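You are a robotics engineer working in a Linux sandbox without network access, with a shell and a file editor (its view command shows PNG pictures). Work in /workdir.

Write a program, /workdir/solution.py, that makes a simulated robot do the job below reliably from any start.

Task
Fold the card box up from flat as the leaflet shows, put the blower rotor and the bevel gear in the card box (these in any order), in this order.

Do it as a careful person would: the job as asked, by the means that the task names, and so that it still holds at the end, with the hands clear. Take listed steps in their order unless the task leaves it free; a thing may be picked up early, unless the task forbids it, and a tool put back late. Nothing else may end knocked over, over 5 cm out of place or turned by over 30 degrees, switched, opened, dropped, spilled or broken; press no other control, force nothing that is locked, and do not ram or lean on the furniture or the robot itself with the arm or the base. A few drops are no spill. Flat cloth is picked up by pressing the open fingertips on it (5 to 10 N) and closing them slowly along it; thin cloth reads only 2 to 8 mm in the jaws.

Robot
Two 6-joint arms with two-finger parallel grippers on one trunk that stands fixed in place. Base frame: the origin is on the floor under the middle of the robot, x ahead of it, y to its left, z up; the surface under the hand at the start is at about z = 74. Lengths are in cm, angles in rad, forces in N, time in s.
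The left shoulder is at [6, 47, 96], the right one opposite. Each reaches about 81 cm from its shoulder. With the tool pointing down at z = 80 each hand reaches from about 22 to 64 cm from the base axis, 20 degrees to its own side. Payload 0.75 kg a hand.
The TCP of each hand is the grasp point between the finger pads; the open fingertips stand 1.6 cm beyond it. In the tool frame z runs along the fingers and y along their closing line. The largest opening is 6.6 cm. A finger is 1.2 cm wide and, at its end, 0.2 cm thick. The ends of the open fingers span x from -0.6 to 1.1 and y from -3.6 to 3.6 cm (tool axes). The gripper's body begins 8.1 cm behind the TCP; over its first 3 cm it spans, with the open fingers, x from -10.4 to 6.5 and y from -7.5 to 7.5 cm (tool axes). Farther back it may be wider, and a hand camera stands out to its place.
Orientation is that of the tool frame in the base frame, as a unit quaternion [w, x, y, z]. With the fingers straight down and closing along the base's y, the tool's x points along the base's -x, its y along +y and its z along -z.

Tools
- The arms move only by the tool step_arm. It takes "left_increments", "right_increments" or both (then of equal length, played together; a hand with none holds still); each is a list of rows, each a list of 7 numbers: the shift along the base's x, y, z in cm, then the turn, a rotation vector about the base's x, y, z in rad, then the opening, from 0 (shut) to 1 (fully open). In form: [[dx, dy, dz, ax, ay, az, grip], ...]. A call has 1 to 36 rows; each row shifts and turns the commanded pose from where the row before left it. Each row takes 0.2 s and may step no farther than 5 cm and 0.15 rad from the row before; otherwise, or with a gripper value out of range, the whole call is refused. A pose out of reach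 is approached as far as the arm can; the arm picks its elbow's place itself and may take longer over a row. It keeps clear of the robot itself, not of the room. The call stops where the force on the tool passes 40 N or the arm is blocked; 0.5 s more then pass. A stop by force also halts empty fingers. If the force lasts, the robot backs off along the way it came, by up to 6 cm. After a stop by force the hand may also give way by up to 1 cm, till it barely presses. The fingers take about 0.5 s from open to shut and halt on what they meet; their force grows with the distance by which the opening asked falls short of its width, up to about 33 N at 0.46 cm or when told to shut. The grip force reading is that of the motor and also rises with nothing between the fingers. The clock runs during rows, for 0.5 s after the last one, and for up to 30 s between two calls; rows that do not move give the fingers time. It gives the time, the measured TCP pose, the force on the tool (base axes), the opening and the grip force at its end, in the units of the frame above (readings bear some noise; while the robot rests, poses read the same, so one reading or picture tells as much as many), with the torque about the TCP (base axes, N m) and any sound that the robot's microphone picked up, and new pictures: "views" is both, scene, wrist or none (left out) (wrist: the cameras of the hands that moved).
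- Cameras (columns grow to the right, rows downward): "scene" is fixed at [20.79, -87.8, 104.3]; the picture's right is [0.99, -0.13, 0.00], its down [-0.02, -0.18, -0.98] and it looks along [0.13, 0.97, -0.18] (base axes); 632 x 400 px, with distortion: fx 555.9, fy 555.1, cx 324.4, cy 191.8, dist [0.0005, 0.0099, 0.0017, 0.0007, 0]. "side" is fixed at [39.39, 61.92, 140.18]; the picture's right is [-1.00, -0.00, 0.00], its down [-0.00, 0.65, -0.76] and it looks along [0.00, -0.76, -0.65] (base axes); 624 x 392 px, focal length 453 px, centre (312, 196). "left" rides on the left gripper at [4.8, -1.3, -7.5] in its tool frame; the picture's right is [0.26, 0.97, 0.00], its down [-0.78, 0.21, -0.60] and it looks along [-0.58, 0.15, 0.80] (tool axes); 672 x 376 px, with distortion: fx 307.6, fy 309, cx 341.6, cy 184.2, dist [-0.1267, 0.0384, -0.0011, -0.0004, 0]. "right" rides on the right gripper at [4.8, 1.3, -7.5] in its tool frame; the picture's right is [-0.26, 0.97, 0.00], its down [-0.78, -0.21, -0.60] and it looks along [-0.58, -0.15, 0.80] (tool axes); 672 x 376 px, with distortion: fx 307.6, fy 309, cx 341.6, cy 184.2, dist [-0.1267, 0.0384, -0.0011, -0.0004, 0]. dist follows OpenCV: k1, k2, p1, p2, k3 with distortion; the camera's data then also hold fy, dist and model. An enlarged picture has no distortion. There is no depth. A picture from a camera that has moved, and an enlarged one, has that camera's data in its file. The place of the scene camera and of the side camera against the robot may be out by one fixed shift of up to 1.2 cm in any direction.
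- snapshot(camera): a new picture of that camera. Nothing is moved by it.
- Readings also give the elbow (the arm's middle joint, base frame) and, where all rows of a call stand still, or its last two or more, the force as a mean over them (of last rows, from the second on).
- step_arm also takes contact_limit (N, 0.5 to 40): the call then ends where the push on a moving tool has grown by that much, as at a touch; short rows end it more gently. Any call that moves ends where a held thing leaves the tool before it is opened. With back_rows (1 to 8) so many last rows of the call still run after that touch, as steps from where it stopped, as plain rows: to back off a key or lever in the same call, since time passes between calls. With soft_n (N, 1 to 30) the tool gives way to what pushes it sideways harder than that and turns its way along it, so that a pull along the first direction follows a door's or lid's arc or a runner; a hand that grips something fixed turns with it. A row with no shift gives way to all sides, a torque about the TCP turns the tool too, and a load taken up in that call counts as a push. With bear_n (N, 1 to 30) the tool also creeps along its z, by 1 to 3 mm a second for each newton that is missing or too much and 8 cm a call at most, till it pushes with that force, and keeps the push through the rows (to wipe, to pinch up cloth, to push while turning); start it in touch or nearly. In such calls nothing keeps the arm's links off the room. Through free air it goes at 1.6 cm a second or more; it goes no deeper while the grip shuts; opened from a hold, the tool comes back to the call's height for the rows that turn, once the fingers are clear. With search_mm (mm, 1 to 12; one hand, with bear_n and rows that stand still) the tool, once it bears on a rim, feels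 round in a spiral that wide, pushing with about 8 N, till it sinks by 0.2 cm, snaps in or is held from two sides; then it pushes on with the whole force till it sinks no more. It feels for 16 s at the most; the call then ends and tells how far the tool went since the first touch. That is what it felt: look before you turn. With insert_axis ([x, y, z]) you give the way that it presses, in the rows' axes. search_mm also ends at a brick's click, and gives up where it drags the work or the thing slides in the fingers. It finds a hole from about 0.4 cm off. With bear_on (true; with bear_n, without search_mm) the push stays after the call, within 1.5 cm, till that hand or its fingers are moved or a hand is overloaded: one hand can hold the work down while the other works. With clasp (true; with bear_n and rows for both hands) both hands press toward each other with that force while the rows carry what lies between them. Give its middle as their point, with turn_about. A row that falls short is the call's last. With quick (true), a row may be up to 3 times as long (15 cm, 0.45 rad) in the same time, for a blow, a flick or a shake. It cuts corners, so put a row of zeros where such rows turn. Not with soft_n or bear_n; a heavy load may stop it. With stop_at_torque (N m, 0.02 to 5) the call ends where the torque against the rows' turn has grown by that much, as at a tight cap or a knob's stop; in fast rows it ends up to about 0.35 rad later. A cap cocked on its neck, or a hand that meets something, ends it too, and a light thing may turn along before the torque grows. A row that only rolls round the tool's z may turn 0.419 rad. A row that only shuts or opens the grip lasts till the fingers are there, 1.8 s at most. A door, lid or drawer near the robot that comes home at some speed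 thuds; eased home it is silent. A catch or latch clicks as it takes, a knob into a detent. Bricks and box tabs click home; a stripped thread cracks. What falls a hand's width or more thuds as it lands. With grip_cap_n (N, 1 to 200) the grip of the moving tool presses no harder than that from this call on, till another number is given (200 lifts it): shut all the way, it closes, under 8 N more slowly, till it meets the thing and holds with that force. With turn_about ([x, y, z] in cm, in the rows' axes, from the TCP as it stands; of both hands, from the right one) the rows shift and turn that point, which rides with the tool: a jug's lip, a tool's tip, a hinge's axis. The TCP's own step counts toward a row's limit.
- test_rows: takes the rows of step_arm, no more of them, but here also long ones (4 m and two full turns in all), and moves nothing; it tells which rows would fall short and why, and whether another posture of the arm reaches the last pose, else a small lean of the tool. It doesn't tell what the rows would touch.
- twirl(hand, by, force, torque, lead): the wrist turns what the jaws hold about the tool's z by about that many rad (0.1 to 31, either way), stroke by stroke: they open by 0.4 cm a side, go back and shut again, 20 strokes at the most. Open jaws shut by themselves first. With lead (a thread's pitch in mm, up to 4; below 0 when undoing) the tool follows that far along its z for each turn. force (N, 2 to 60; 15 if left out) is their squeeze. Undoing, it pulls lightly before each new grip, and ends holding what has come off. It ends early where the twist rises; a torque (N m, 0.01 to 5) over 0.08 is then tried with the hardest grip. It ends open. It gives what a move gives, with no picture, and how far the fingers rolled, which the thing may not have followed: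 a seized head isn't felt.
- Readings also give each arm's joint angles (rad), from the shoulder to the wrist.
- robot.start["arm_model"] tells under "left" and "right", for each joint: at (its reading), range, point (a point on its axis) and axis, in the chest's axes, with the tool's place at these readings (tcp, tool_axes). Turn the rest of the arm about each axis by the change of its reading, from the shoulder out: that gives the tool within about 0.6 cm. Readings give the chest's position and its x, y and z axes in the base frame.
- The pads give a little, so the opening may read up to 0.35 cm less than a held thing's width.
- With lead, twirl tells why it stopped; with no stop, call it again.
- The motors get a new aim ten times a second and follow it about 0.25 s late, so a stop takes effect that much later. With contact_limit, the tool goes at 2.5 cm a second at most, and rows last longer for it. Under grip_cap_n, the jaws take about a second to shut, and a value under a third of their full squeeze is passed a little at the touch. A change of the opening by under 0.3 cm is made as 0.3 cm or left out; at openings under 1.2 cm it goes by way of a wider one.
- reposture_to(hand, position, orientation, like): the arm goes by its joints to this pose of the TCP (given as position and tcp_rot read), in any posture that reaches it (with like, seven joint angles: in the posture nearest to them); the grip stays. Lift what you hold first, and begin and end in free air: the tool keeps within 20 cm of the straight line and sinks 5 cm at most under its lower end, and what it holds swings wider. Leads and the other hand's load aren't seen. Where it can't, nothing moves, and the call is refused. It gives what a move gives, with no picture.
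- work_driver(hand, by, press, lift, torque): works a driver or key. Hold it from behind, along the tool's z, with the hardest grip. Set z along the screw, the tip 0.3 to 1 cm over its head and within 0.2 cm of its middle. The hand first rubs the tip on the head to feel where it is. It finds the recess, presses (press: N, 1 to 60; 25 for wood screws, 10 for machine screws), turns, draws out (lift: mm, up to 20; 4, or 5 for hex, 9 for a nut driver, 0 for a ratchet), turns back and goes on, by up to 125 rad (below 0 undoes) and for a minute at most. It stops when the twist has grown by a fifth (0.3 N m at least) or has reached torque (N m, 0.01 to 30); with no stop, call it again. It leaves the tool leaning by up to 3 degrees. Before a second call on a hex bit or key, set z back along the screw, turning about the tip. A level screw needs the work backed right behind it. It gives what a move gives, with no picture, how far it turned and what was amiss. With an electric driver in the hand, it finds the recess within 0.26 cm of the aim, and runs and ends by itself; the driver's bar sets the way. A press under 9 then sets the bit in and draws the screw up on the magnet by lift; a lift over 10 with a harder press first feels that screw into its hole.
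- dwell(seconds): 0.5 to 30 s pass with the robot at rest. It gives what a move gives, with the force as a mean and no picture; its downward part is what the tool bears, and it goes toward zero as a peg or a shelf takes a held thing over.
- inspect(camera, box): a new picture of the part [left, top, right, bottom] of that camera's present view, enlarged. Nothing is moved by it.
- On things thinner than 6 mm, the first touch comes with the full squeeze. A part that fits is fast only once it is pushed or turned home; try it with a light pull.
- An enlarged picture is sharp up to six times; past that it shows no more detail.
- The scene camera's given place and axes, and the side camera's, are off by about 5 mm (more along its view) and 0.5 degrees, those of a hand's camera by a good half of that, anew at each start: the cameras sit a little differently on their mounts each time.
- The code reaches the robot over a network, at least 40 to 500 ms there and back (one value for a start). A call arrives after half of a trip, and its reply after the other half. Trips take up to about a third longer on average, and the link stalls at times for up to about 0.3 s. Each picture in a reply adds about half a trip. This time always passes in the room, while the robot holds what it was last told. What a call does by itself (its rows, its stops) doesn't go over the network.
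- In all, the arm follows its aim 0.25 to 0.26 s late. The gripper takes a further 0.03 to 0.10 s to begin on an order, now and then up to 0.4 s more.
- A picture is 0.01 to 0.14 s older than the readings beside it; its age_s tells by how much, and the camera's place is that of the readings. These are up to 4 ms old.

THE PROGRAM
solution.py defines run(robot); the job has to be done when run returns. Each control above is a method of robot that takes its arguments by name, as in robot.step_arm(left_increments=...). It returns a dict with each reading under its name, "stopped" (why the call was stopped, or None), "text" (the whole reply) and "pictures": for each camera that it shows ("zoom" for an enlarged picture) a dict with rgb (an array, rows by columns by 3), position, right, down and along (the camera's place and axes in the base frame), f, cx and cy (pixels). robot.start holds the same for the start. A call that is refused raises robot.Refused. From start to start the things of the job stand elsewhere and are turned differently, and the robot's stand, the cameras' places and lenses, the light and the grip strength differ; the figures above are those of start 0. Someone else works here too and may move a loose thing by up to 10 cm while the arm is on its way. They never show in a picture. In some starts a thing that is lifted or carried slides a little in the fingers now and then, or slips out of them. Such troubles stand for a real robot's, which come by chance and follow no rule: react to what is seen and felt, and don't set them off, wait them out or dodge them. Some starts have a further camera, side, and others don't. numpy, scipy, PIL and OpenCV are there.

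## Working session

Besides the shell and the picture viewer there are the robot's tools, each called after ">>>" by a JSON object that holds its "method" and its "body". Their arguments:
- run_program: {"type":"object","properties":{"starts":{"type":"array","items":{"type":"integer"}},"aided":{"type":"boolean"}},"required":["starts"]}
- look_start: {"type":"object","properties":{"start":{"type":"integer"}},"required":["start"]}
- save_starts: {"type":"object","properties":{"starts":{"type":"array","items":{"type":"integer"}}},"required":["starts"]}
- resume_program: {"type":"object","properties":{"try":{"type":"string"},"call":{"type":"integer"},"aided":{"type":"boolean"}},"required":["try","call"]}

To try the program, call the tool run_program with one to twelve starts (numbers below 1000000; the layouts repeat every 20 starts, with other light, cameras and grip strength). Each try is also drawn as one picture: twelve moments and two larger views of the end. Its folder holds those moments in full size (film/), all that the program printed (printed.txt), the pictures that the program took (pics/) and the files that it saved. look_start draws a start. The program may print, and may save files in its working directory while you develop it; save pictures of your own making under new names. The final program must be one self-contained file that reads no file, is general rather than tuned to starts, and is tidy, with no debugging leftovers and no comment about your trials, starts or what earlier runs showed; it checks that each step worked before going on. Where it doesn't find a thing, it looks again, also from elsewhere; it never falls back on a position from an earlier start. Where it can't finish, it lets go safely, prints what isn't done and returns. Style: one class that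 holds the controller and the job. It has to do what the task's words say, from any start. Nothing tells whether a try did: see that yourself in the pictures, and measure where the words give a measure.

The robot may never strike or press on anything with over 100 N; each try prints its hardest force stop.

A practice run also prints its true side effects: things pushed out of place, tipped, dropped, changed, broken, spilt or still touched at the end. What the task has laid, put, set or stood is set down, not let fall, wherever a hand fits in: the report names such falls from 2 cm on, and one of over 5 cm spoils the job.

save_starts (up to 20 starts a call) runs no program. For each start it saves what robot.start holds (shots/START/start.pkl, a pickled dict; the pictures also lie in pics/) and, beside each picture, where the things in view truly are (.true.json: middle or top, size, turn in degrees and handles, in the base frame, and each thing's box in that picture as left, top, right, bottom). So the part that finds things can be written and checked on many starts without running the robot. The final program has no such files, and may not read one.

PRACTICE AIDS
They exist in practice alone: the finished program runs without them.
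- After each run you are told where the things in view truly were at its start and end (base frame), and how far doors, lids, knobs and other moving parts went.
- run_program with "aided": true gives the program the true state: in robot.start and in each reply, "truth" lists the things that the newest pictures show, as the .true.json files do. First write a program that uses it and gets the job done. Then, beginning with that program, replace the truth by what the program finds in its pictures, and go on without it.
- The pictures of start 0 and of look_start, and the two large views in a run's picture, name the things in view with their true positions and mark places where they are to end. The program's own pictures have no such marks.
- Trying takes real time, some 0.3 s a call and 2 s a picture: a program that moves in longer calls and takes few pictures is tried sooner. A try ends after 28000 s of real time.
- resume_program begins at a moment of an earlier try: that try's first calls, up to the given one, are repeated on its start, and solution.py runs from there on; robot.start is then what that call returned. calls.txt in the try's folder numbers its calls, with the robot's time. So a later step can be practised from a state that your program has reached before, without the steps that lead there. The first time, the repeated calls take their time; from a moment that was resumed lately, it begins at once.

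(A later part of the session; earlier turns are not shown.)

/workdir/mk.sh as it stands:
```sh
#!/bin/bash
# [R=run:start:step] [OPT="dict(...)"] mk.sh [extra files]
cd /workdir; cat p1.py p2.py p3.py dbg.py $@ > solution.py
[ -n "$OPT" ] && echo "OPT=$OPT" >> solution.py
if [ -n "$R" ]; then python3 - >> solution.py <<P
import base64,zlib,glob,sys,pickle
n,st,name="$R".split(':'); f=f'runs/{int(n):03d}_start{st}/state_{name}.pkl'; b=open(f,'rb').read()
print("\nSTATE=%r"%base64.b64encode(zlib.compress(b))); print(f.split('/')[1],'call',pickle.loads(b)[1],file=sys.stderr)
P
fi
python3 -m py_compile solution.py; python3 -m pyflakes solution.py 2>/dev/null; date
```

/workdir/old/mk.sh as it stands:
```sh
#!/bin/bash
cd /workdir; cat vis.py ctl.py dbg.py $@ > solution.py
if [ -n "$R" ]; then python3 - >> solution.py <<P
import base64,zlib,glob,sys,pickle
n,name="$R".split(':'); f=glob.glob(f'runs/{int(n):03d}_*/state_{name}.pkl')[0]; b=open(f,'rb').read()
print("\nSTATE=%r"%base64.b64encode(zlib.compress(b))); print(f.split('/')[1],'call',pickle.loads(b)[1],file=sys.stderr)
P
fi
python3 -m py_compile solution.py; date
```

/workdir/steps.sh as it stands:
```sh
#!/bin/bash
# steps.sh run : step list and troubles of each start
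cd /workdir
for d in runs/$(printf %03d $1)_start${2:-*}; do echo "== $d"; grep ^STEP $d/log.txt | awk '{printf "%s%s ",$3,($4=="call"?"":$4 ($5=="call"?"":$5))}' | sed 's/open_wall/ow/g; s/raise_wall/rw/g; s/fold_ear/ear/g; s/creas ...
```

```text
truly, at the start (base frame, cm): card box middle [42.0, 9.5, 74.1], turned -93.0 degrees; blower rotor middle [34.2, -25.7, 75.7], turned -148.0 degrees; card box inside top [42.4, 9.5, 74.3], turned -93.0 degrees; bevel gear middle [38.4, -32.5, 75.6], turned -148.0 degrees; card box front wall middle [32.2, 10.1, 74.1], turned to 0.0 degrees (shut 90.0, open 0.0); card box left front ear middle [33.1, 23.5, 74.1], turned to 0.0 degrees (shut 90.0, open 0.0); card box left outer wall middle [42.8, 23.5, 74.1], turned to 0.0 degrees (shut 90.0, open 0.0); card box right front ear middle [31.5, -3.4, 74.1], turned to 0.0 degrees (shut 90.0, open 0.0); card box left wall top middle [43.0, 27.0, 74.1], turned to 0.0 degrees (shut 90.0, open 0.0); card box back wall middle [51.8, 9.0, 74.1], turned to 0.0 degrees (shut 90.0, open 0.0); card box right outer wall middle [41.2, -4.5, 74.1], turned to 0.0 degrees (shut 90.0, open 0.0); card box left inner wall middle [43.1, 30.4, 74.1], turned to 0.0 degrees (shut 90.0, open 0.0); card box left back ear middle [52.4, 22.4, 74.1], turned to 0.0 degrees (shut 90.0, open 0.0); card box right inner wall middle [40.8, -11.4, 74.1], turned to 0.0 degrees (shut 90.0, open 0.0); card box right wall top middle [41.0, -7.9, 74.1], turned to 0.0 degrees (shut 90.0, open 0.0); order tray middle [36.3, -29.1, 74.6], turned -148.0 degrees
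truly, at the end (base frame, cm): card box middle [38.9, 12.5, 74.2], turned -88.0 degrees; blower rotor middle [34.2, -25.7, 75.7], turned -148.0 degrees; card box inside top [39.3, 12.5, 74.3], turned -88.0 degrees; bevel gear middle [38.4, -32.5, 75.6], turned -148.0 degrees; card box left front ear middle [28.7, 25.6, 74.2], turned to 0.9 degrees (shut 90.0, open 0.0); order tray middle [36.3, -29.1, 74.6], turned -148.0 degrees; card box left outer wall middle [38.4, 26.5, 74.2], turned to 0.0 degrees (shut 90.0, open 0.0); card box left wall top middle [38.2, 29.9, 74.2], turned to 0.0 degrees (shut 90.0, open 0.0); card box left back ear middle [45.7, 26.2, 77.1], turned to -8.0 degrees (shut 90.0, open 0.0); card box left inner wall middle [38.1, 33.4, 74.2], turned to -0.1 degrees (shut 90.0, open 0.0); card box front wall middle [29.0, 12.1, 74.2], turned to 0.0 degrees (shut 90.0, open 0.0); card box back wall middle [45.8, 12.7, 77.3], turned to 85.3 degrees (shut 90.0, open 0.0); card box right inner wall middle [39.6, -8.4, 74.2], turned to -0.0 degrees (shut 90.0, open 0.0); card box right wall top middle [39.5, -5.0, 74.2], turned to 0.4 degrees (shut 90.0, open 0.0); card box right front ear middle [29.7, -1.4, 74.2], turned to 1.3 degrees (shut 90.0, open 0.0); card box right outer wall middle [39.3, -1.5, 74.2], turned to -0.0 degrees (shut 90.0, open 0.0)
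truly, parts that move: card box front wall turns from 90 (shut) to 0 (open) degrees: 0 at the start, 0 to 14.6 on the way, 0 at the end; card box left front ear turns from 90 (shut) to 0 (open) degrees: 0 at the start, -0.1 to 1.3 on the way, 0.9 at the end; card box left outer wall turns from 90 (shut) to 0 (open) degrees: 0 at the start, -0.1 to 0.3 on the way, 0 at the end; card box right front ear turns from 90 (shut) to 0 (open) degrees: 0 at the start, 0 to 2 on the way, 1.3 at the end; card box left wall top turns from 90 (shut) to 0 (open) degrees: 0 at the start, 0 to 0.2 on the way, 0 at the end; card box back wall turns from 90 (shut) to 0 (open) degrees: 0 at the start, 0 to 143.7 on the way, 85.3 at the end; card box right outer wall turns from 90 (shut) to 0 (open) degrees: 0 at the start, 0 to 3 on the way, -0 at the end; card box left inner wall turns from 90 (shut) to 0 (open) degrees: 0 at the start, -0.1 to 0 on the way, -0.1 at the end
Not done: the box is not fully folded; the blower rotor is not in the box; the bevel gear is not in the box (a step would not work).

start 107: the program ran to its end; ended at 618 s after 359 calls; force stops 1, the hardest at 41 N; side effects: none; picture: runs/097_start107/film.png
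truly, at the start (base frame, cm): card box middle [40.1, 1.0, 74.1], turned -98.0 degrees; blower rotor middle [27.1, -32.9, 75.7], turned -64.0 degrees; card box inside top [40.5, 0.9, 74.3], turned -98.0 degrees; bevel gear middle [34.3, -29.4, 75.6], turned -64.0 degrees; card box front wall middle [30.4, 2.3, 74.1], turned to 0.0 degrees (shut 90.0, open 0.0); card box left front ear middle [32.4, 15.7, 74.1], turned to 0.0 degrees (shut 90.0, open 0.0); order tray middle [30.7, -31.2, 74.6], turned -64.0 degrees; card box left outer wall middle [42.1, 14.8, 74.1], turned to 0.0 degrees (shut 90.0, open 0.0); card box left wall top middle [42.6, 18.3, 74.1], turned to 0.0 degrees (shut 90.0, open 0.0); folded teal t-shirt middle [57.2, -45.0, 79.2], turned -90.0 degrees; card box back wall middle [49.9, -0.4, 74.1], turned to 0.0 degrees (shut 90.0, open 0.0); card box right inner wall middle [37.2, -19.8, 74.1], turned to 0.0 degrees (shut 90.0, open 0.0); card box left inner wall middle [43.1, 21.7, 74.1], turned to 0.0 degrees (shut 90.0, open 0.0); card box right front ear middle [28.7, -11.1, 74.1], turned to 0.0 degrees (shut 90.0, open 0.0); card box left back ear middle [51.6, 13.0, 74.1], turned to 0.0 degrees (shut 90.0, open 0.0); folded teal t-shirt middle [58.3, -45.1, 77.1], turned -89.0 degrees
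truly, at the end (base frame, cm): card box middle [32.4, 6.1, 74.1], turned -90.0 degrees; blower rotor middle [32.4, 8.2, 75.6], turned -156.0 degrees; card box inside top [32.8, 6.1, 74.3], turned -90.0 degrees; bevel gear middle [32.2, 2.2, 75.5], turned -62.0 degrees; card box left wall top middle [32.3, 16.6, 80.5], turned to 87.3 degrees (shut 90.0, open 0.0); card box left outer wall middle [32.3, 16.9, 77.3], turned to 89.5 degrees (shut 90.0, open 0.0); card box left front ear middle [28.5, 16.5, 77.3], turned to 89.6 degrees (shut 90.0, open 0.0); card box left inner wall middle [32.3, 16.2, 77.4], turned to 92.0 degrees (shut 90.0, open 0.0); card box left back ear middle [36.0, 16.6, 77.3], turned to 89.6 degrees (shut 90.0, open 0.0); order tray middle [30.3, -30.9, 74.6], turned -64.0 degrees; card box right wall top middle [32.4, -4.5, 80.5], turned to 86.3 degrees (shut 90.0, open 0.0); card box front wall middle [25.5, 6.0, 77.3], turned to 87.1 degrees (shut 90.0, open 0.0); card box right outer wall middle [32.4, -4.8, 77.3], turned to 89.6 degrees (shut 90.0, open 0.0); card box back wall middle [39.1, 6.1, 77.3], turned to 88.2 degrees (shut 90.0, open 0.0); card box right front ear middle [28.6, -4.5, 77.3], turned to 89.6 degrees (shut 90.0, open 0.0); card box right inner wall middle [32.4, -4.1, 77.4], turned to 93.0 degrees (shut 90.0, open 0.0)
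truly, parts that move: card box front wall turns from 90 (shut) to 0 (open) degrees: 0 at the start, 0 to 147.1 on the way, 87.1 at the end; card box left front ear turns from 90 (shut) to 0 (open) degrees: 0 at the start, -28.2 to 147.2 on the way, 89.6 at the end; card box left outer wall turns from 90 (shut) to 0 (open) degrees: 0 at the start, 0 to 90.4 on the way, 89.5 at the end; card box left wall top turns from 90 (shut) to 0 (open) degrees: 0 at the start, 0 to 99.1 on the way, 87.3 at the end; card box back wall turns from 90 (shut) to 0 (open) degrees: 0 at the start, 0 to 140.9 on the way, 88.2 at the end; card box right inner wall turns from 90 (shut) to 0 (open) degrees: 0 at the start, 0 to 108.5 on the way, 93 at the end; card box left inner wall turns from 90 (shut) to 0 (open) degrees: 0 at the start, 0 to 106.5 on the way, 92 at the end; card box right front ear turns from 90 (shut) to 0 (open) degrees: 0 at the start, -28.2 to 145.5 on the way, 89.6 at the end
The box is folded and both parts are in it.

start 108: the program ran to its end; ended at 630 s after 379 calls; force stops 0; side effects: none; picture: runs/097_start108/film.png
truly, at the start (base frame, cm): card box middle [28.0, 8.8, 74.1], turned -107.0 degrees; blower rotor middle [26.7, -22.7, 75.7], turned -97.0 degrees; card box inside top [28.3, 8.7, 74.3], turned -107.0 degrees; bevel gear middle [34.6, -23.7, 75.6], turned -97.0 degrees; card box back wall middle [37.4, 6.0, 74.1], turned to 0.0 degrees (shut 90.0, open 0.0); card box left back ear middle [41.1, 18.9, 74.1], turned to 0.0 degrees (shut 90.0, open 0.0); card box left outer wall middle [32.0, 22.2, 74.1], turned to 0.0 degrees (shut 90.0, open 0.0); order tray middle [30.7, -23.2, 74.6], turned -97.0 degrees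; card box right back ear middle [33.4, -6.9, 74.1], turned to 0.0 degrees (shut 90.0, open 0.0); card box front wall middle [18.6, 11.6, 74.1], turned to 0.0 degrees (shut 90.0, open 0.0); card box right outer wall middle [23.9, -4.6, 74.1], turned to 0.0 degrees (shut 90.0, open 0.0); card box left wall top middle [33.0, 25.5, 74.1], turned to 0.0 degrees (shut 90.0, open 0.0); card box right wall top middle [22.9, -8.0, 74.1], turned to 0.0 degrees (shut 90.0, open 0.0); card box left front ear middle [22.6, 24.5, 74.1], turned to 0.0 degrees (shut 90.0, open 0.0); card box left inner wall middle [34.0, 28.8, 74.1], turned to 0.0 degrees (shut 90.0, open 0.0); box leaflet middle [61.5, -3.4, 87.3], turned -83.0 degrees
truly, at the end (base frame, cm): card box middle [31.8, 6.8, 74.1], turned -91.0 degrees; blower rotor middle [31.8, 8.3, 75.6], turned 176.0 degrees; card box inside top [32.2, 6.8, 74.3], turned -91.0 degrees; bevel gear middle [31.3, 3.0, 75.5], turned -94.0 degrees; card box left wall top middle [32.0, 17.4, 80.5], turned to 87.2 degrees (shut 90.0, open 0.0); card box left outer wall middle [32.0, 17.7, 77.3], turned to 89.5 degrees (shut 90.0, open 0.0); card box left front ear middle [28.1, 17.4, 77.4], turned to 89.5 degrees (shut 90.0, open 0.0); card box left inner wall middle [32.0, 17.0, 77.4], turned to 92.1 degrees (shut 90.0, open 0.0); card box left back ear middle [35.7, 17.3, 77.3], turned to 89.6 degrees (shut 90.0, open 0.0); order tray middle [31.3, -23.1, 74.6], turned -97.0 degrees; card box right wall top middle [31.5, -3.7, 80.5], turned to 87.4 degrees (shut 90.0, open 0.0); card box front wall middle [24.9, 7.0, 77.3], turned to 85.8 degrees (shut 90.0, open 0.0); card box back wall middle [38.5, 6.7, 77.3], turned to 88.5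 degrees (shut 90.0, open 0.0); card box right outer wall middle [31.5, -4.0, 77.3], turned to 89.5 degrees (shut 90.0, open 0.0); card box right front ear middle [27.6, -3.6, 77.4], turned to 89.5 degrees (shut 90.0, open 0.0); card box right inner wall middle [31.5, -3.3, 77.4], turned to 91.9 degrees (shut 90.0, open 0.0)
truly, parts that move: card box back wall turns from 90 (shut) to 0 (open) degrees: 0 at the start, 0 to 144.3 on the way, 88.5 at the end; card box left back ear turns from 90 (shut) to 0 (open) degrees: 0 at the start, -22 to 147 on the way, 89.6 at the end; card box left outer wall turns from 90 (shut) to 0 (open) degrees: 0 at the start, 0 to 90.4 on the way, 89.5 at the end; card box right back ear turns from 90 (shut) to 0 (open) degrees: 0 at the start, -22 to 161.8 on the way, 89.6 at the end; card box front wall turns from 90 (shut) to 0 (open) degrees: 0 at the start, 0 to 138.5 on the way, 85.8 at the end; card box right outer wall turns from 90 (shut) to 0 (open) degrees: 0 at the start, 0 to 90.6 on the way, 89.5 at the end; card box left wall top turns from 90 (shut) to 0 (open) degrees: 0 at the start, 0 to 97.3 on the way, 87.2 at the end; card box right wall top turns from 90 (shut) to 0 (open) degrees: 0 at the start, 0 to 98.4 on the way, 87.4 at the end
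The box is folded and both parts are in it.

start 109: the program ran to its end; ended at 670 s after 361 calls; force stops 0; side effects: none; picture: runs/097_start109/film.png
truly, at the start (base frame, cm): card box middle [34.0, 18.8, 74.1], turned -67.0 degrees; blower rotor middle [38.0, -21.7, 75.7], turned -68.0 degrees; card box inside top [34.4, 19.0, 74.3], turned -67.0 degrees; bevel gear middle [45.4, -18.6, 75.6], turned -68.0 degrees; order tray middle [41.7, -20.1, 74.6], turned -68.0 degrees; card box back wall middle [43.0, 22.7, 74.1], turned to 0.0 degrees (shut 90.0, open 0.0); card box right inner wall middle [42.1, -0.4, 74.1], turned to 0.0 degrees (shut 90.0, open 0.0); card box right front ear middle [30.3, 2.7, 74.1], turned to 0.0 degrees (shut 90.0, open 0.0); card box front wall middle [24.9, 15.0, 74.1], turned to 0.0 degrees (shut 90.0, open 0.0); card box right wall top middle [40.8, 2.7, 74.1], turned to 0.0 degrees (shut 90.0, open 0.0); card box left outer wall middle [28.5, 31.7, 74.1], turned to 0.0 degrees (shut 90.0, open 0.0); card box left back ear middle [37.6, 35.0, 74.1], turned to 0.0 degrees (shut 90.0, open 0.0); card box right outer wall middle [39.4, 6.0, 74.1], turned to 0.0 degrees (shut 90.0, open 0.0); card box right back ear middle [48.2, 10.2, 74.1], turned to 0.0 degrees (shut 90.0, open 0.0); card box left wall top middle [27.2, 35.0, 74.1], turned to 0.0 degrees (shut 90.0, open 0.0); card box left front ear middle [19.8, 27.5, 74.1], turned to 0.0 degrees (shut 90.0, open 0.0)
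truly, at the end (base frame, cm): card box middle [32.7, 6.8, 74.1], turned -91.0 degrees; blower rotor middle [32.6, 8.5, 75.6], turned -67.0 degrees; card box inside top [33.1, 6.8, 74.3], turned -91.0 degrees; bevel gear middle [32.6, 3.1, 75.5], turned -60.0 degrees; card box left wall top middle [32.8, 17.4, 80.4], turned to 93.9 degrees (shut 90.0, open 0.0); card box left outer wall middle [32.8, 17.7, 77.3], turned to 89.6 degrees (shut 90.0, open 0.0); card box left front ear middle [28.9, 17.4, 77.4], turned to 89.6 degrees (shut 90.0, open 0.0); card box left inner wall middle [32.8, 17.0, 77.3], turned to 85.4 degrees (shut 90.0, open 0.0); card box left back ear middle [36.5, 17.3, 77.2], turned to 89.6 degrees (shut 90.0, open 0.0); order tray middle [42.6, -20.0, 74.6], turned -68.0 degrees; card box right wall top middle [32.5, -3.7, 80.5], turned to 87.7 degrees (shut 90.0, open 0.0); card box front wall middle [25.8, 6.9, 77.3], turned to 86.5 degrees (shut 90.0, open 0.0); card box back wall middle [39.4, 6.8, 77.3], turned to 88.7 degrees (shut 90.0, open 0.0); card box right outer wall middle [32.5, -4.0, 77.3], turned to 89.5 degrees (shut 90.0, open 0.0); card box right front ear middle [28.7, -3.6, 77.4], turned to 89.6 degrees (shut 90.0, open 0.0); card box right inner wall middle [32.5, -3.3, 77.4], turned to 91.6 degrees (shut 90.0, open 0.0)
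truly, parts that move: card box back wall turns from 90 (shut) to 0 (open) degrees: 0 at the start, 0 to 147.4 on the way, 88.7 at the end; card box right inner wall turns from 90 (shut) to 0 (open) degrees: 0 at the start, 0 to 109.2 on the way, 91.6 at the end; card box right front ear turns from 90 (shut) to 0 (open) degrees: 0 at the start, -24.8 to 151.6 on the way, 89.6 at the end; card box front wall turns from 90 (shut) to 0 (open) degrees: 0 at the start, 0 to 145.3 on the way, 86.5 at the end; card box right wall top turns from 90 (shut) to 0 (open) degrees: 0 at the start, 0 to 98.6 on the way, 87.7 at the end; card box left outer wall turns from 90 (shut) to 0 (open) degrees: 0 at the start, 0 to 90.4 on the way, 89.6 at the end; card box left back ear turns from 90 (shut) to 0 (open) degrees: 0 at the start, -29.8 to 150.4 on the way, 89.6 at the end; card box right outer wall turns from 90 (shut) to 0 (open) degrees: 0 at the start, 0 to 90.5 on the way, 89.5 at the end
The box is folded and both parts are in it.

start 110: the program ran to its end; ended at 639 s after 347 calls; force stops 0; side effects: none; picture: runs/097_start110/film.png
truly, at the start (base frame, cm): card box middle [35.0, 14.2, 74.1], turned -90.0 degrees; blower rotor middle [31.6, -16.5, 75.7], turned -112.0 degrees; card box inside top [35.4, 14.2, 74.3], turned -90.0 degrees; bevel gear middle [39.0, -19.6, 75.6], turned -112.0 degrees; order tray middle [35.3, -18.0, 74.6], turned -112.0 degrees; card box front wall middle [25.2, 14.2, 74.1], turned to 0.0 degrees (shut 90.0, open 0.0); card box right inner wall middle [35.0, -6.7, 74.1], turned to 0.0 degrees (shut 90.0, open 0.0); card box left front ear middle [25.4, 27.7, 74.1], turned to 0.0 degrees (shut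 90.0, open 0.0); card box left outer wall middle [35.1, 28.2, 74.1], turned to 0.0 degrees (shut 90.0, open 0.0); card box right wall top middle [35.0, -3.3, 74.1], turned to 0.0 degrees (shut 90.0, open 0.0); card box back wall middle [44.9, 14.2, 74.1], turned to 0.0 degrees (shut 90.0, open 0.0); card box left wall top middle [35.1, 31.7, 74.1], turned to 0.0 degrees (shut 90.0, open 0.0); card box right outer wall middle [35.0, 0.2, 74.1], turned to 0.0 degrees (shut 90.0, open 0.0); card box right front ear middle [25.3, 0.7, 74.1], turned to 0.0 degrees (shut 90.0, open 0.0); card box left back ear middle [44.8, 27.6, 74.1], turned to 0.0 degrees (shut 90.0, open 0.0); card box left inner wall middle [35.1, 35.1, 74.1], turned to 0.0 degrees (shut 90.0, open 0.0)
truly, at the end (base frame, cm): card box middle [32.9, 6.9, 74.1], turned -92.0 degrees; blower rotor middle [32.5, 8.5, 75.6], turned -108.0 degrees; card box inside top [33.3, 6.9, 74.3], turned -92.0 degrees; bevel gear middle [32.6, 3.1, 75.5], turned -112.0 degrees; card box left wall top middle [33.2, 17.4, 80.5], turned to 87.6 degrees (shut 90.0, open 0.0); card box left front ear middle [29.4, 17.5, 77.3], turned to 89.6 degrees (shut 90.0, open 0.0); card box left outer wall middle [33.2, 17.7, 77.3], turned to 89.5 degrees (shut 90.0, open 0.0); card box left inner wall middle [33.1, 17.0, 77.4], turned to 91.8 degrees (shut 90.0, open 0.0); card box left back ear middle [36.9, 17.3, 77.3], turned to 89.6 degrees (shut 90.0, open 0.0); order tray middle [33.9, -17.7, 74.6], turned -112.0 degrees; card box front wall middle [26.1, 7.1, 77.3], turned to 87.2 degrees (shut 90.0, open 0.0); card box right wall top middle [32.6, -3.6, 80.5], turned to 88.0 degrees (shut 90.0, open 0.0); card box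 back wall middle [39.6, 6.7, 77.3], turned to 88.1 degrees (shut 90.0, open 0.0); card box right outer wall middle [32.5, -4.0, 77.3], turned to 89.5 degrees (shut 90.0, open 0.0); card box right front ear middle [28.7, -3.5, 77.3], turned to 89.6 degrees (shut 90.0, open 0.0); card box right inner wall middle [32.6, -3.3, 77.4], turned to 91.3 degrees (shut 90.0, open 0.0)
truly, parts that move: card box front wall turns from 90 (shut) to 0 (open) degrees: 0 at the start, 0 to 146.7 on the way, 87.2 at the end; card box right inner wall turns from 90 (shut) to 0 (open) degrees: 0 at the start, 0 to 107 on the way, 91.3 at the end; card box left front ear turns from 90 (shut) to 0 (open) degrees: 0 at the start, -27.9 to 147.4 on the way, 89.6 at the end; card box left outer wall turns from 90 (shut) to 0 (open) degrees: 0 at the start, -0.1 to 90.4 on the way, 89.5 at the end; card box right wall top turns from 90 (shut) to 0 (open) degrees: 0 at the start, 0 to 98.6 on the way, 88 at the end; card box back wall turns from 90 (shut) to 0 (open) degrees: 0 at the start, 0 to 143.6 on the way, 88.1 at the end; card box left wall top turns from 90 (shut) to 0 (open) degrees: 0 at the start, 0 to 99.4 on the way, 87.6 at the end; card box right outer wall turns from 90 (shut) to 0 (open) degrees: 0 at the start, 0 to 90.5 on the way, 89.5 at the end
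The box is folded and both parts are in it.

start 111: the program ran to its end; ended at 664 s after 355 calls; force stops 0; side effects: none; picture: runs/097_start111/film.png
truly, at the start (base frame, cm): card box middle [40.7, 1.0, 74.1], turned -102.0 degrees; blower rotor middle [32.9, -31.3, 75.7], turned -168.0 degrees; card box inside top [41.1, 1.0, 74.3], turned -102.0 degrees; bevel gear middle [34.6, -39.1, 75.6], turned -168.0 degrees; order tray middle [33.8, -35.2, 74.6], turned -168.0 degrees; card box front wall middle [31.1, 3.1, 74.1], turned to 0.0 degrees (shut 90.0, open 0.0); card box right inner wall middle [36.3, -19.4, 74.1], turned to 0.0 degrees (shut 90.0, open 0.0); folded teal t-shirt middle [57.2, -45.0, 79.2], turned -90.0 degrees; card box right front ear middle [28.4, -10.1, 74.1], turned to 0.0 degrees (shut 90.0, open 0.0); card box left front ear middle [34.1, 16.3, 74.1], turned to 0.0 degrees (shut 90.0, open 0.0); card box right wall top middle [37.0, -16.1, 74.1], turned to 0.0 degrees (shut 90.0, open 0.0); folded teal t-shirt middle [58.3, -45.1, 77.1], turned -89.0 degrees; card box right outer wall middle [37.8, -12.6, 74.1], turned to 0.0 degrees (shut 90.0, open 0.0); folded teal t-shirt middle [57.4, -44.8, 75.0], turned -91.0 degrees; card box left outer wall middle [43.7, 14.7, 74.1], turned to 0.0 degrees (shut 90.0, open 0.0); card box right back ear middle [47.3, -14.2, 74.1], turned to 0.0 degrees (shut 90.0, open 0.0)
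truly, at the end (base frame, cm): card box middle [31.8, 6.6, 74.1], turned -88.0 degrees; blower rotor middle [31.7, 8.4, 75.6], turned -166.0 degrees; card box inside top [32.2, 6.6, 74.3], turned -88.0 degrees; bevel gear middle [31.5, 2.8, 75.5], turned -170.0 degrees; card box left wall top middle [31.3, 17.1, 80.5], turned to 88.0 degrees (shut 90.0, open 0.0); card box left outer wall middle [31.3, 17.4, 77.3], turned to 89.5 degrees (shut 90.0, open 0.0); card box left inner wall middle [31.4, 16.7, 77.4], turned to 91.4 degrees (shut 90.0, open 0.0); card box left front ear middle [27.5, 16.9, 77.3], turned to 89.6 degrees (shut 90.0, open 0.0); card box left back ear middle [35.1, 17.3, 77.2], turned to 89.6 degrees (shut 90.0, open 0.0); order tray middle [35.5, -35.2, 74.6], turned -168.0 degrees; card box right wall top middle [32.2, -3.9, 80.5], turned to 89.0 degrees (shut 90.0, open 0.0); card box front wall middle [25.0, 6.3, 77.3], turned to 87.1 degrees (shut 90.0, open 0.0); card box back wall middle [38.5, 6.9, 77.3], turned to 88.7 degrees (shut 90.0, open 0.0); card box right outer wall middle [32.2, -4.2, 77.3], turned to 89.5 degrees (shut 90.0, open 0.0); card box right front ear middle [28.4, -4.1, 77.3], turned to 89.6 degrees (shut 90.0, open 0.0); card box right inner wall middle [32.2, -3.5, 77.4], turned to 90.4 degrees (shut 90.0, open 0.0)
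truly, parts that move: card box front wall turns from 90 (shut) to 0 (open) degrees: 0 at the start, 0 to 147.1 on the way, 87.1 at the end; card box right inner wall turns from 90 (shut) to 0 (open) degrees: 0 at the start, 0 to 109.6 on the way, 90.4 at the end; card box right front ear turns from 90 (shut) to 0 (open) degrees: 0 at the start, -28.1 to 145.8 on the way, 89.6 at the end; card box left front ear turns from 90 (shut) to 0 (open) degrees: 0 at the start, -28.1 to 143.4 on the way, 89.6 at the end; card box right wall top turns from 90 (shut) to 0 (open) degrees: 0 at the start, 0 to 99 on the way, 89 at the end; card box right outer wall turns from 90 (shut) to 0 (open) degrees: 0 at the start, 0 to 90.4 on the way, 89.5 at the end; card box left outer wall turns from 90 (shut) to 0 (open) degrees: 0 at the start, 0 to 90.4 on the way, 89.5 at the end; card box right back ear turns from 90 (shut) to 0 (open) degrees: 0 at the start, -22.4 to 156.3 on the way, 89.6 at the end
The box is folded and both parts are in it.
```

View /workdir/runs/097_start106/film.png

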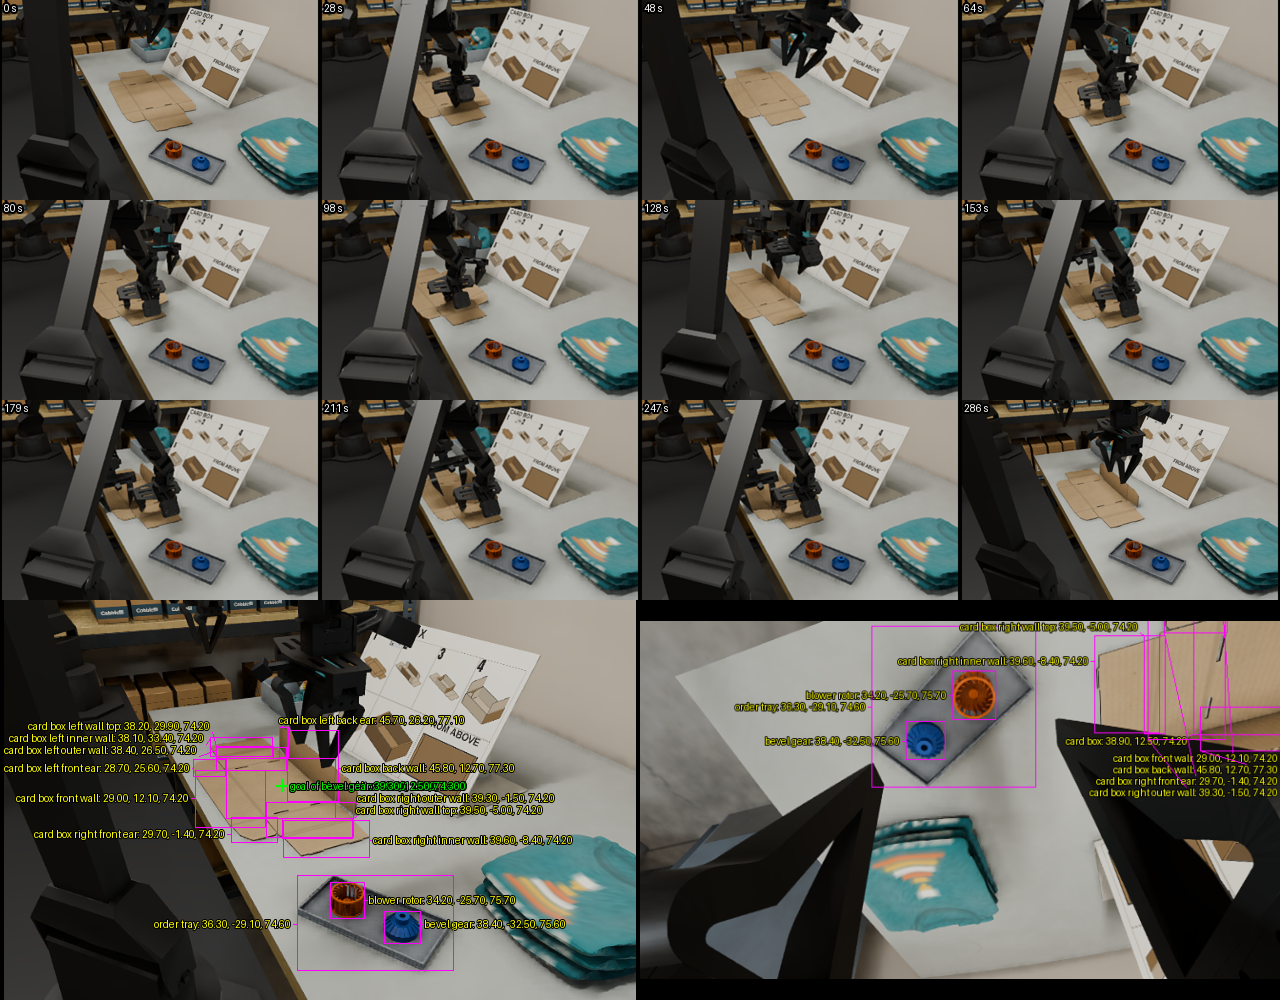

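```bash
cd /workdir && OPT="dict(until='fold_ear',maxfail=8,maxrep=6,tmax=1800)" ./mk.sh
```

```text
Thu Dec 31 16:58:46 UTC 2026
```

>>> {"method": "run_program", "body": {"starts": [106], "aided": true}}

```text
start 106: the program ran to its end; ended at 236 s after 177 calls; force stops 0; side effects: om box is still touched; picture: runs/098_start106/film.png
truly, at the start (base frame, cm): card box middle [42.0, 9.5, 74.1], turned -93.0 degrees; blower rotor middle [34.2, -25.7, 75.7], turned -148.0 degrees; card box inside top [42.4, 9.5, 74.3], turned -93.0 degrees; bevel gear middle [38.4, -32.5, 75.6], turned -148.0 degrees; card box front wall middle [32.2, 10.1, 74.1], turned to 0.0 degrees (shut 90.0, open 0.0); card box left front ear middle [33.1, 23.5, 74.1], turned to 0.0 degrees (shut 90.0, open 0.0); card box left outer wall middle [42.8, 23.5, 74.1], turned to 0.0 degrees (shut 90.0, open 0.0); card box right front ear middle [31.5, -3.4, 74.1], turned to 0.0 degrees (shut 90.0, open 0.0); card box left wall top middle [43.0, 27.0, 74.1], turned to 0.0 degrees (shut 90.0, open 0.0); card box back wall middle [51.8, 9.0, 74.1], turned to 0.0 degrees (shut 90.0, open 0.0); card box right outer wall middle [41.2, -4.5, 74.1], turned to 0.0 degrees (shut 90.0, open 0.0); card box left inner wall middle [43.1, 30.4, 74.1], turned to 0.0 degrees (shut 90.0, open 0.0); card box left back ear middle [52.4, 22.4, 74.1], turned to 0.0 degrees (shut 90.0, open 0.0); card box right inner wall middle [40.8, -11.4, 74.1], turned to 0.0 degrees (shut 90.0, open 0.0); card box right wall top middle [41.0, -7.9, 74.1], turned to 0.0 degrees (shut 90.0, open 0.0); order tray middle [36.3, -29.1, 74.6], turned -148.0 degrees
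truly, at the end (base frame, cm): card box middle [38.8, 12.0, 74.1], turned -89.0 degrees; blower rotor middle [34.2, -25.7, 75.7], turned -148.0 degrees; card box inside top [39.2, 12.0, 74.3], turned -89.0 degrees; bevel gear middle [38.4, -32.5, 75.6], turned -148.0 degrees; card box right outer wall middle [39.0, -2.0, 74.2], turned to 0.1 degrees (shut 90.0, open 0.0); card box right back ear middle [46.5, -1.3, 77.1], turned to -12.9 degrees (shut 90.0, open 0.0); card box right wall top middle [39.1, -5.5, 74.2], turned to 0.3 degrees (shut 90.0, open 0.0); card box right front ear middle [31.6, -1.5, 77.1], turned to -12.0 degrees (shut 90.0, open 0.0); card box right inner wall middle [39.2, -8.9, 74.2], turned to -0.0 degrees (shut 90.0, open 0.0); card box back wall middle [45.6, 12.1, 77.3], turned to 87.3 degrees (shut 90.0, open 0.0); card box front wall middle [32.0, 11.9, 77.3], turned to 86.8 degrees (shut 90.0, open 0.0); card box left front ear middle [31.1, 25.3, 77.1], turned to -12.0 degrees (shut 90.0, open 0.0); card box left back ear middle [46.0, 25.5, 77.1], turned to -12.9 degrees (shut 90.0, open 0.0); card box left outer wall middle [38.6, 26.0, 74.2], turned to 0.0 degrees (shut 90.0, open 0.0); card box left wall top middle [38.5, 29.5, 74.2], turned to 0.1 degrees (shut 90.0, open 0.0); card box left inner wall middle [38.5, 32.9, 74.2], turned to -0.0 degrees (shut 90.0, open 0.0)
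truly, parts that move: card box front wall turns from 90 (shut) to 0 (open) degrees: 0 at the start, 0 to 145.8 on the way, 86.8 at the end; card box left front ear turns from 90 (shut) to 0 (open) degrees: 0 at the start, -26.3 to 0 on the way, -12 at the end; card box left outer wall turns from 90 (shut) to 0 (open) degrees: 0 at the start, -0.1 to 0.1 on the way, 0 at the end; card box right front ear turns from 90 (shut) to 0 (open) degrees: 0 at the start, -26.3 to 2 on the way, -12 at the end; card box left wall top turns from 90 (shut) to 0 (open) degrees: 0 at the start, 0 to 0.2 on the way, 0.1 at the end; card box back wall turns from 90 (shut) to 0 (open) degrees: 0 at the start, 0 to 146.8 on the way, 87.3 at the end; card box right outer wall turns from 90 (shut) to 0 (open) degrees: 0 at the start, 0 to 3.4 on the way, 0.1 at the end; card box left inner wall turns from 90 (shut) to 0 (open) degrees: 0 at the start, 0 to 0 on the way, -0 at the end
```

```bash
cd /workdir && ./steps.sh 98; awk '/STEP .* open_wall -1/,/STEP .* raise_wall -1/' runs/098_start106/log.txt | cut -c1-165 | sed 's/B8[0-9] //; s/rb-1[0-9] lb-1[0-9] //' | head -90
```

```text
== runs/098_start106
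survey slide survey ow1 rw1 st39.0 ow-1 ow-1 rw-1 ear-11 
stop
STEP 7 open_wall -1 call 93 t138 | rf1 Ro1 box[39.  12.6  0. ] t0
 hover right (-0.5, -13.5) 28
 look20 r 17+95/93 box [-1.1  0.3  0.7] dz 0.36 w [ 2.5  3.4 -4.6] rb-10 lb-11
 hold [  0.    0.  -25.9] t149 r [ -0.7 -13.7   0.3] F [ 4.  6. 23.] op 6.6/0 | rf1 box[38.9 12.5  0. ] t0
 axes left (77, -7, 8)
 look21 l 12+118/170 box [-0.6 -0.9 -0.5] dz -0.24 w [ 3.  -0.5 -2.5] F1 rb-10 lb-11
 down 0.23 t155 l [-10.2 -10.    0.8] F [-3.  5. 13.] op 6.6/1 | rf1 box[38.9 12.5  0. ] t0
   m[-0.5 0.1 -0.0] [-9 8 13] [-10.9 -10.5 0.8] H[-0.2 -0.3 0.0] [2 2 24] [-1.6 -13.3 0.3] rf1 box[38.7 12.4  1. ] t0
   m[-0.2 -0.1 0.0] [-9 5 12] [-10.4 -10.5 0.8] H[-0.3 -0.5 -0.0] [4 -1 25] [-1.5 -13.3 0.3] rf1 box[38.5 12.3  1. ] t0
   m[-0.1 -0.1 0.0] [-16 13 12] [-10.3 -10.5 0.8] H[-0.3 -0.5 -0.0] [13 5 23] [-1.5 -13.3 0.3] rf1 box[38.5 12.3  1. ] t0
   m[-0.1 -0.1 0.0] [-20 17 13] [-10.3 -10.6 0.8] H[-0.3 -0.5 -0.0] [14 8 25] [-1.5 -13.3 0.3] rf1 box[38.5 12.3  1. ] t0
   m[-0.1 -0.2 0.0] [-22 19 11] [-10.3 -10.5 0.8] H[-0.3 -0.6 -0.0] [14 5 26] [-1.5 -13.3 0.3] rf1 box[38.5 12.2  1. ] t0
   m[-0.1 -0.2 -0.2] [-19 15 0] [-10.3 -10.6 0.8] H[-0.2 -0.6 -0.0] [11 2 27] [-1.4 -13.3 0.3] rf1 box[38.5 12.2  1. ] t0
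   m[-0.1 -0.2 -0.5] [-17 10 -3] [-10.3 -10.6 0.9] H[-0.2 -0.6 0.0] [12 1 24] [-1.4 -13.4 0.3] rf1 box[38.5 12.2  1. ] t0
   m[-0.1 -0.3 -0.7] [-15 5 -4] [-10.2 -10.6 1.0] H[-0.2 -0.6 0.0] [14 4 26] [-1.4 -13.3 0.3] F2 rf1 box[38.5 12.1  1. ] t0
   m[-0.2 -0.4 -0.8] [-15 4 -6] [-10.3 -10.7 1.5] H[-0.2 -0.7 0.0] [14 5 26] [-1.5 -13.3 0.3] F5 rf1 box[38.6 12.1  1. ] t0
   m[-0.3 -0.5 -0.9] [-16 5 -5] [-10.3 -10.8 2.0] H[-0.2 -0.7 0.0] [16 5 24] [-1.5 -13.3 0.3] F9 rf1 Ro1 box[38.6 12.1  1. ] t1
   m[-0.5 -0.6 -1.0] [-15 4 -6] [-10.2 -10.7 2.5] H[-0.2 -0.7 0.0] [12 1 24] [-1.5 -13.2 0.3] F14 rf2 Ro3 box[38.6 12.   1. ] t3
   m[-0.6 -0.6 -0.8] [-13 5 -4] [-9.9 -10.8 3.3] H[-0.2 -0.7 0.0] [12 2 25] [-1.5 -13.2 0.3] F22 rf2 Ro3 box[38.6 12.   1. ] t3
   m[3.5 0.4 0.3] [2 0 -4] [-5.5 -10.0 4.9] H[-0.2 -0.7 0.0] [8 0 30] [-1.5 -13.3 0.3] F5 rf1 box[38.6 12.1  1. ] t0
   m[3.2 0.4 0.2] [-0 0 -4] [-5.3 -10.0 5.3] H[-0.2 -0.7 0.0] [7 -1 24] [-1.5 -13.3 0.3] F5 rf1 box[38.6 12.1  1. ] t0
   m[2.7 0.3 0.2] [-1 0 -3] [-5.3 -10.1 5.7] H[-0.2 -0.7 0.0] [9 3 27] [-1.5 -13.3 0.3] F5 rf1 box[38.6 12.1  1. ] t0
   m[2.2 0.5 -0.1] [-0 -0 -3] [-5.2 -10.0 5.9] H[-0.2 -0.7 0.0] [8 -0 27] [-1.4 -13.3 0.3] F5 rf1 box[38.5 12.1  1. ] t0
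 look22 l 11+116/172 11+126/167 10+126/151 box [-0.6 -0.9 -0.4] dz -0.28 w [ 3.3 -0.4 -2.5] F4 rb-10 lb-11
STEP 8 open_wall -1 call 126 t169 | F5 rf1 box[38.6 12.1  1. ] t0
 hold [  0.     0.   -20.79] t171 r [ -0.7 -12.4   0.3] F [-3. -4. 26.] op 6.6/0 | F5 rf1 box[38.6 12.1  1. ] t0
 axes left (77, -7, 8)
 look23 l 10+98/142 12+108/120 box [-0.5 -1.  -0.4] dz -0.40 w [ 3.2 -0.6 -2.5] F4 rb-10 lb-11
 down 0.04 t176 l [-10.2 -10.    0.6] F [-1. -0.  6.] op 6.5/0 | F5 rf1 box[38.6 12.1  1. ] t0
   m[-0.5 0.1 -0.0] [-7 6 10] [-10.8 -10.8 0.6] H[-0.2 -0.7 -0.0] [-2 -7 24] [-1.5 -13.3 0.3] F5 rf1 box[38.6 12.1  1. ] t0
   m[0.1 -0.0 0.1] [-7 2 10] [-10.3 -11.0 0.7] H[-0.2 -0.7 0.0] [1 -8 22] [-1.5 -13.3 0.3] F5 rf1 box[38.6 12.1  1. ] t0
   m[0.1 -0.0 0.1] [-12 8 10] [-10.2 -10.9 0.7] H[-0.2 -0.7 0.0] [10 -1 22] [-1.5 -13.3 0.4] F5 rf1 box[38.6 12.1  1. ] t0
   m[0.1 -0.1 0.1] [-18 16 11] [-10.2 -11.0 0.7] H[-0.2 -0.7 0.0] [10 -2 26] [-1.5 -13.3 0.3] F5 rf1 box[38.6 12.1  1. ] t0
   m[0.1 -0.2 0.1] [-21 18 9] [-10.3 -10.8 0.7] H[-0.2 -0.7 0.0] [9 -2 25] [-1.6 -13.2 0.3] F5 rf1 box[38.5 12.   2. ] t0
   m[0.2 -0.4 -0.1] [-15 6 -1] [-10.2 -11.0 0.7] H[-0.1 -0.7 0.0] [9 -3 24] [-1.4 -13.3 0.3] F5 rf1 box[38.4 12.   2. ] t0
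   m[0.1 -0.4 -0.4] [-15 7 -3] [-10.2 -10.9 0.8] H[-0.1 -0.7 0.0] [12 -0 26] [-1.4 -13.2 0.3] F6 rf1 box[38.4 11.9  2. ] t0
   m[0.1 -0.5 -0.2] [-15 6 -4] [-10.2 -10.9 1.4] H[-0.1 -0.8 0.0] [13 -0 24] [-1.5 -13.2 0.3] F11 rf1 box[38.3 11.9  3. ] t0
   m[0.1 -0.6 -0.2] [-13 6 -4] [-10.1 -11.0 1.9] H[-0.1 -0.8 0.0] [11 -0 26] [-1.5 -13.2 0.3] F15 rf1 Ro1 box[38.3 11.9  3. ] t1
   m[0.1 -0.7 -0.2] [-13 4 -5] [-10.0 -11.0 2.5] H[-0.1 -0.8 0.0] [10 -0 24] [-1.5 -13.2 0.3] F20 rf1 Ro2 box[38.3 11.9  3. ] t2
   m[-0.0 -0.7 -0.4] [-13 4 -4] [-9.8 -11.1 2.9] H[-0.1 -0.8 0.0] [12 3 25] [-1.5 -13.2 0.3] F24 rf1 Ro3 box[38.3 11.9  3. ] t3
   m[0.1 -0.7 -0.2] [-12 3 -2] [-9.4 -11.1 3.7] H[-0.1 -0.8 0.0] [11 2 25] [-1.5 -13.2 0.3] F33 rf1 Ro3 box[38.3 11.9  3. ] t3
   m[0.2 -0.7 -0.0] [-10 2 -1] [-8.9 -11.1 4.4] H[-0.1 -0.8 0.0] [12 2 25] [-1.5 -13.2 0.3] F40 rf0 Ro3 box[38.3 11.9  3. ] t3
   m[0.4 -0.5 0.1] [-8 2 -2] [-8.3 -11.0 5.0] H[-0.1 -0.8 0.0] [8 1 27] [-1.5 -13.2 0.3] F49 Ro1 box[38.3 11.9  3. ] t1
   m[0.5 -0.5 0.0] [-6 0 -2] [-7.7 -10.9 5.4] H[-0.1 -0.8 -0.0] [7 0 25] [-1.5 -13.2 0.3] F56 box[38.3 11.9  3. ] t0
   m[0.8 -0.3 0.1] [-5 -1 -2] [-7.0 -10.8 5.9] H[-0.1 -0.8 -0.0] [7 1 26] [-1.6 -13.2 0.3] F64 box[38.4 11.9  3. ] t0
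 look24 l 10+101/110 9+109/111 8+110/110 box [-0.  -0.8 -1.2] dz -0.22 w [ 3.  -1.4 -2.5] F18 rb-10 lb-11
STEP 9 raise_wall -1 call 150 t189 | F29 box[38.4 11.9  3. ] t0
```

```bash
cd /workdir && for d in runs/08[5-9]_* runs/09*; do [ -f $d/log.txt ] && echo "$(basename $d):$(grep -c '^STEP.*open_wall 1' $d/log.txt)/$(grep -c '^STEP.*open_wall -1' $d/log.txt)"; done | grep -v ":0/0" | sed 's/_start/_/' | tr '\n' ' '; echo; sed -n 1,3p runs/097_start106/calls.txt | cut -c1-200; ls runs/097_start106 runs/097_start106/pics | head -20
```

```text
087_20:1/3 087_25:1/2 087_26:4/1 087_27:1/2 087_28:1/2 087_31:1/2 087_33:1/2 087_34:1/2 087_37:1/0 087_38:1/0 088_21:1/2 088_22:1/1 088_23:1/1 088_29:1/1 088_30:1/1 088_32:1/2 088_46:1/1 088_47:1/1 088_57:1/1 088_58:1/2 093_40:1/2 093_41:1/1 093_42:1/1 093_43:2/2 093_44:1/2 093_45:1/2 093_48:1/2 093_49:1/2 093_50:1/2 093_51:1/2 093_52:1/1 093_53:1/1 095_54:1/2 095_55:1/1 095_56:1/1 095_59:1/2 095_61:1/2 095_62:1/1 095_63:2/2 096_60:1/2 096_61:1/1 096_62:1/1 096_64:1/1 098_106:1/2 
1 1.8 s step_arm
2 1.9 s snapshot
3 2.0 s snapshot
runs/097_start106:
calls.txt
film
film.png
pics
printed.txt
solution.py

runs/097_start106/pics:
000_left.json
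000_left.png
000_right.json
000_right.png
000_scene.json
000_scene.png
000_side.json
000_side.png
002_left.json
002_left.png
003_right.json
```

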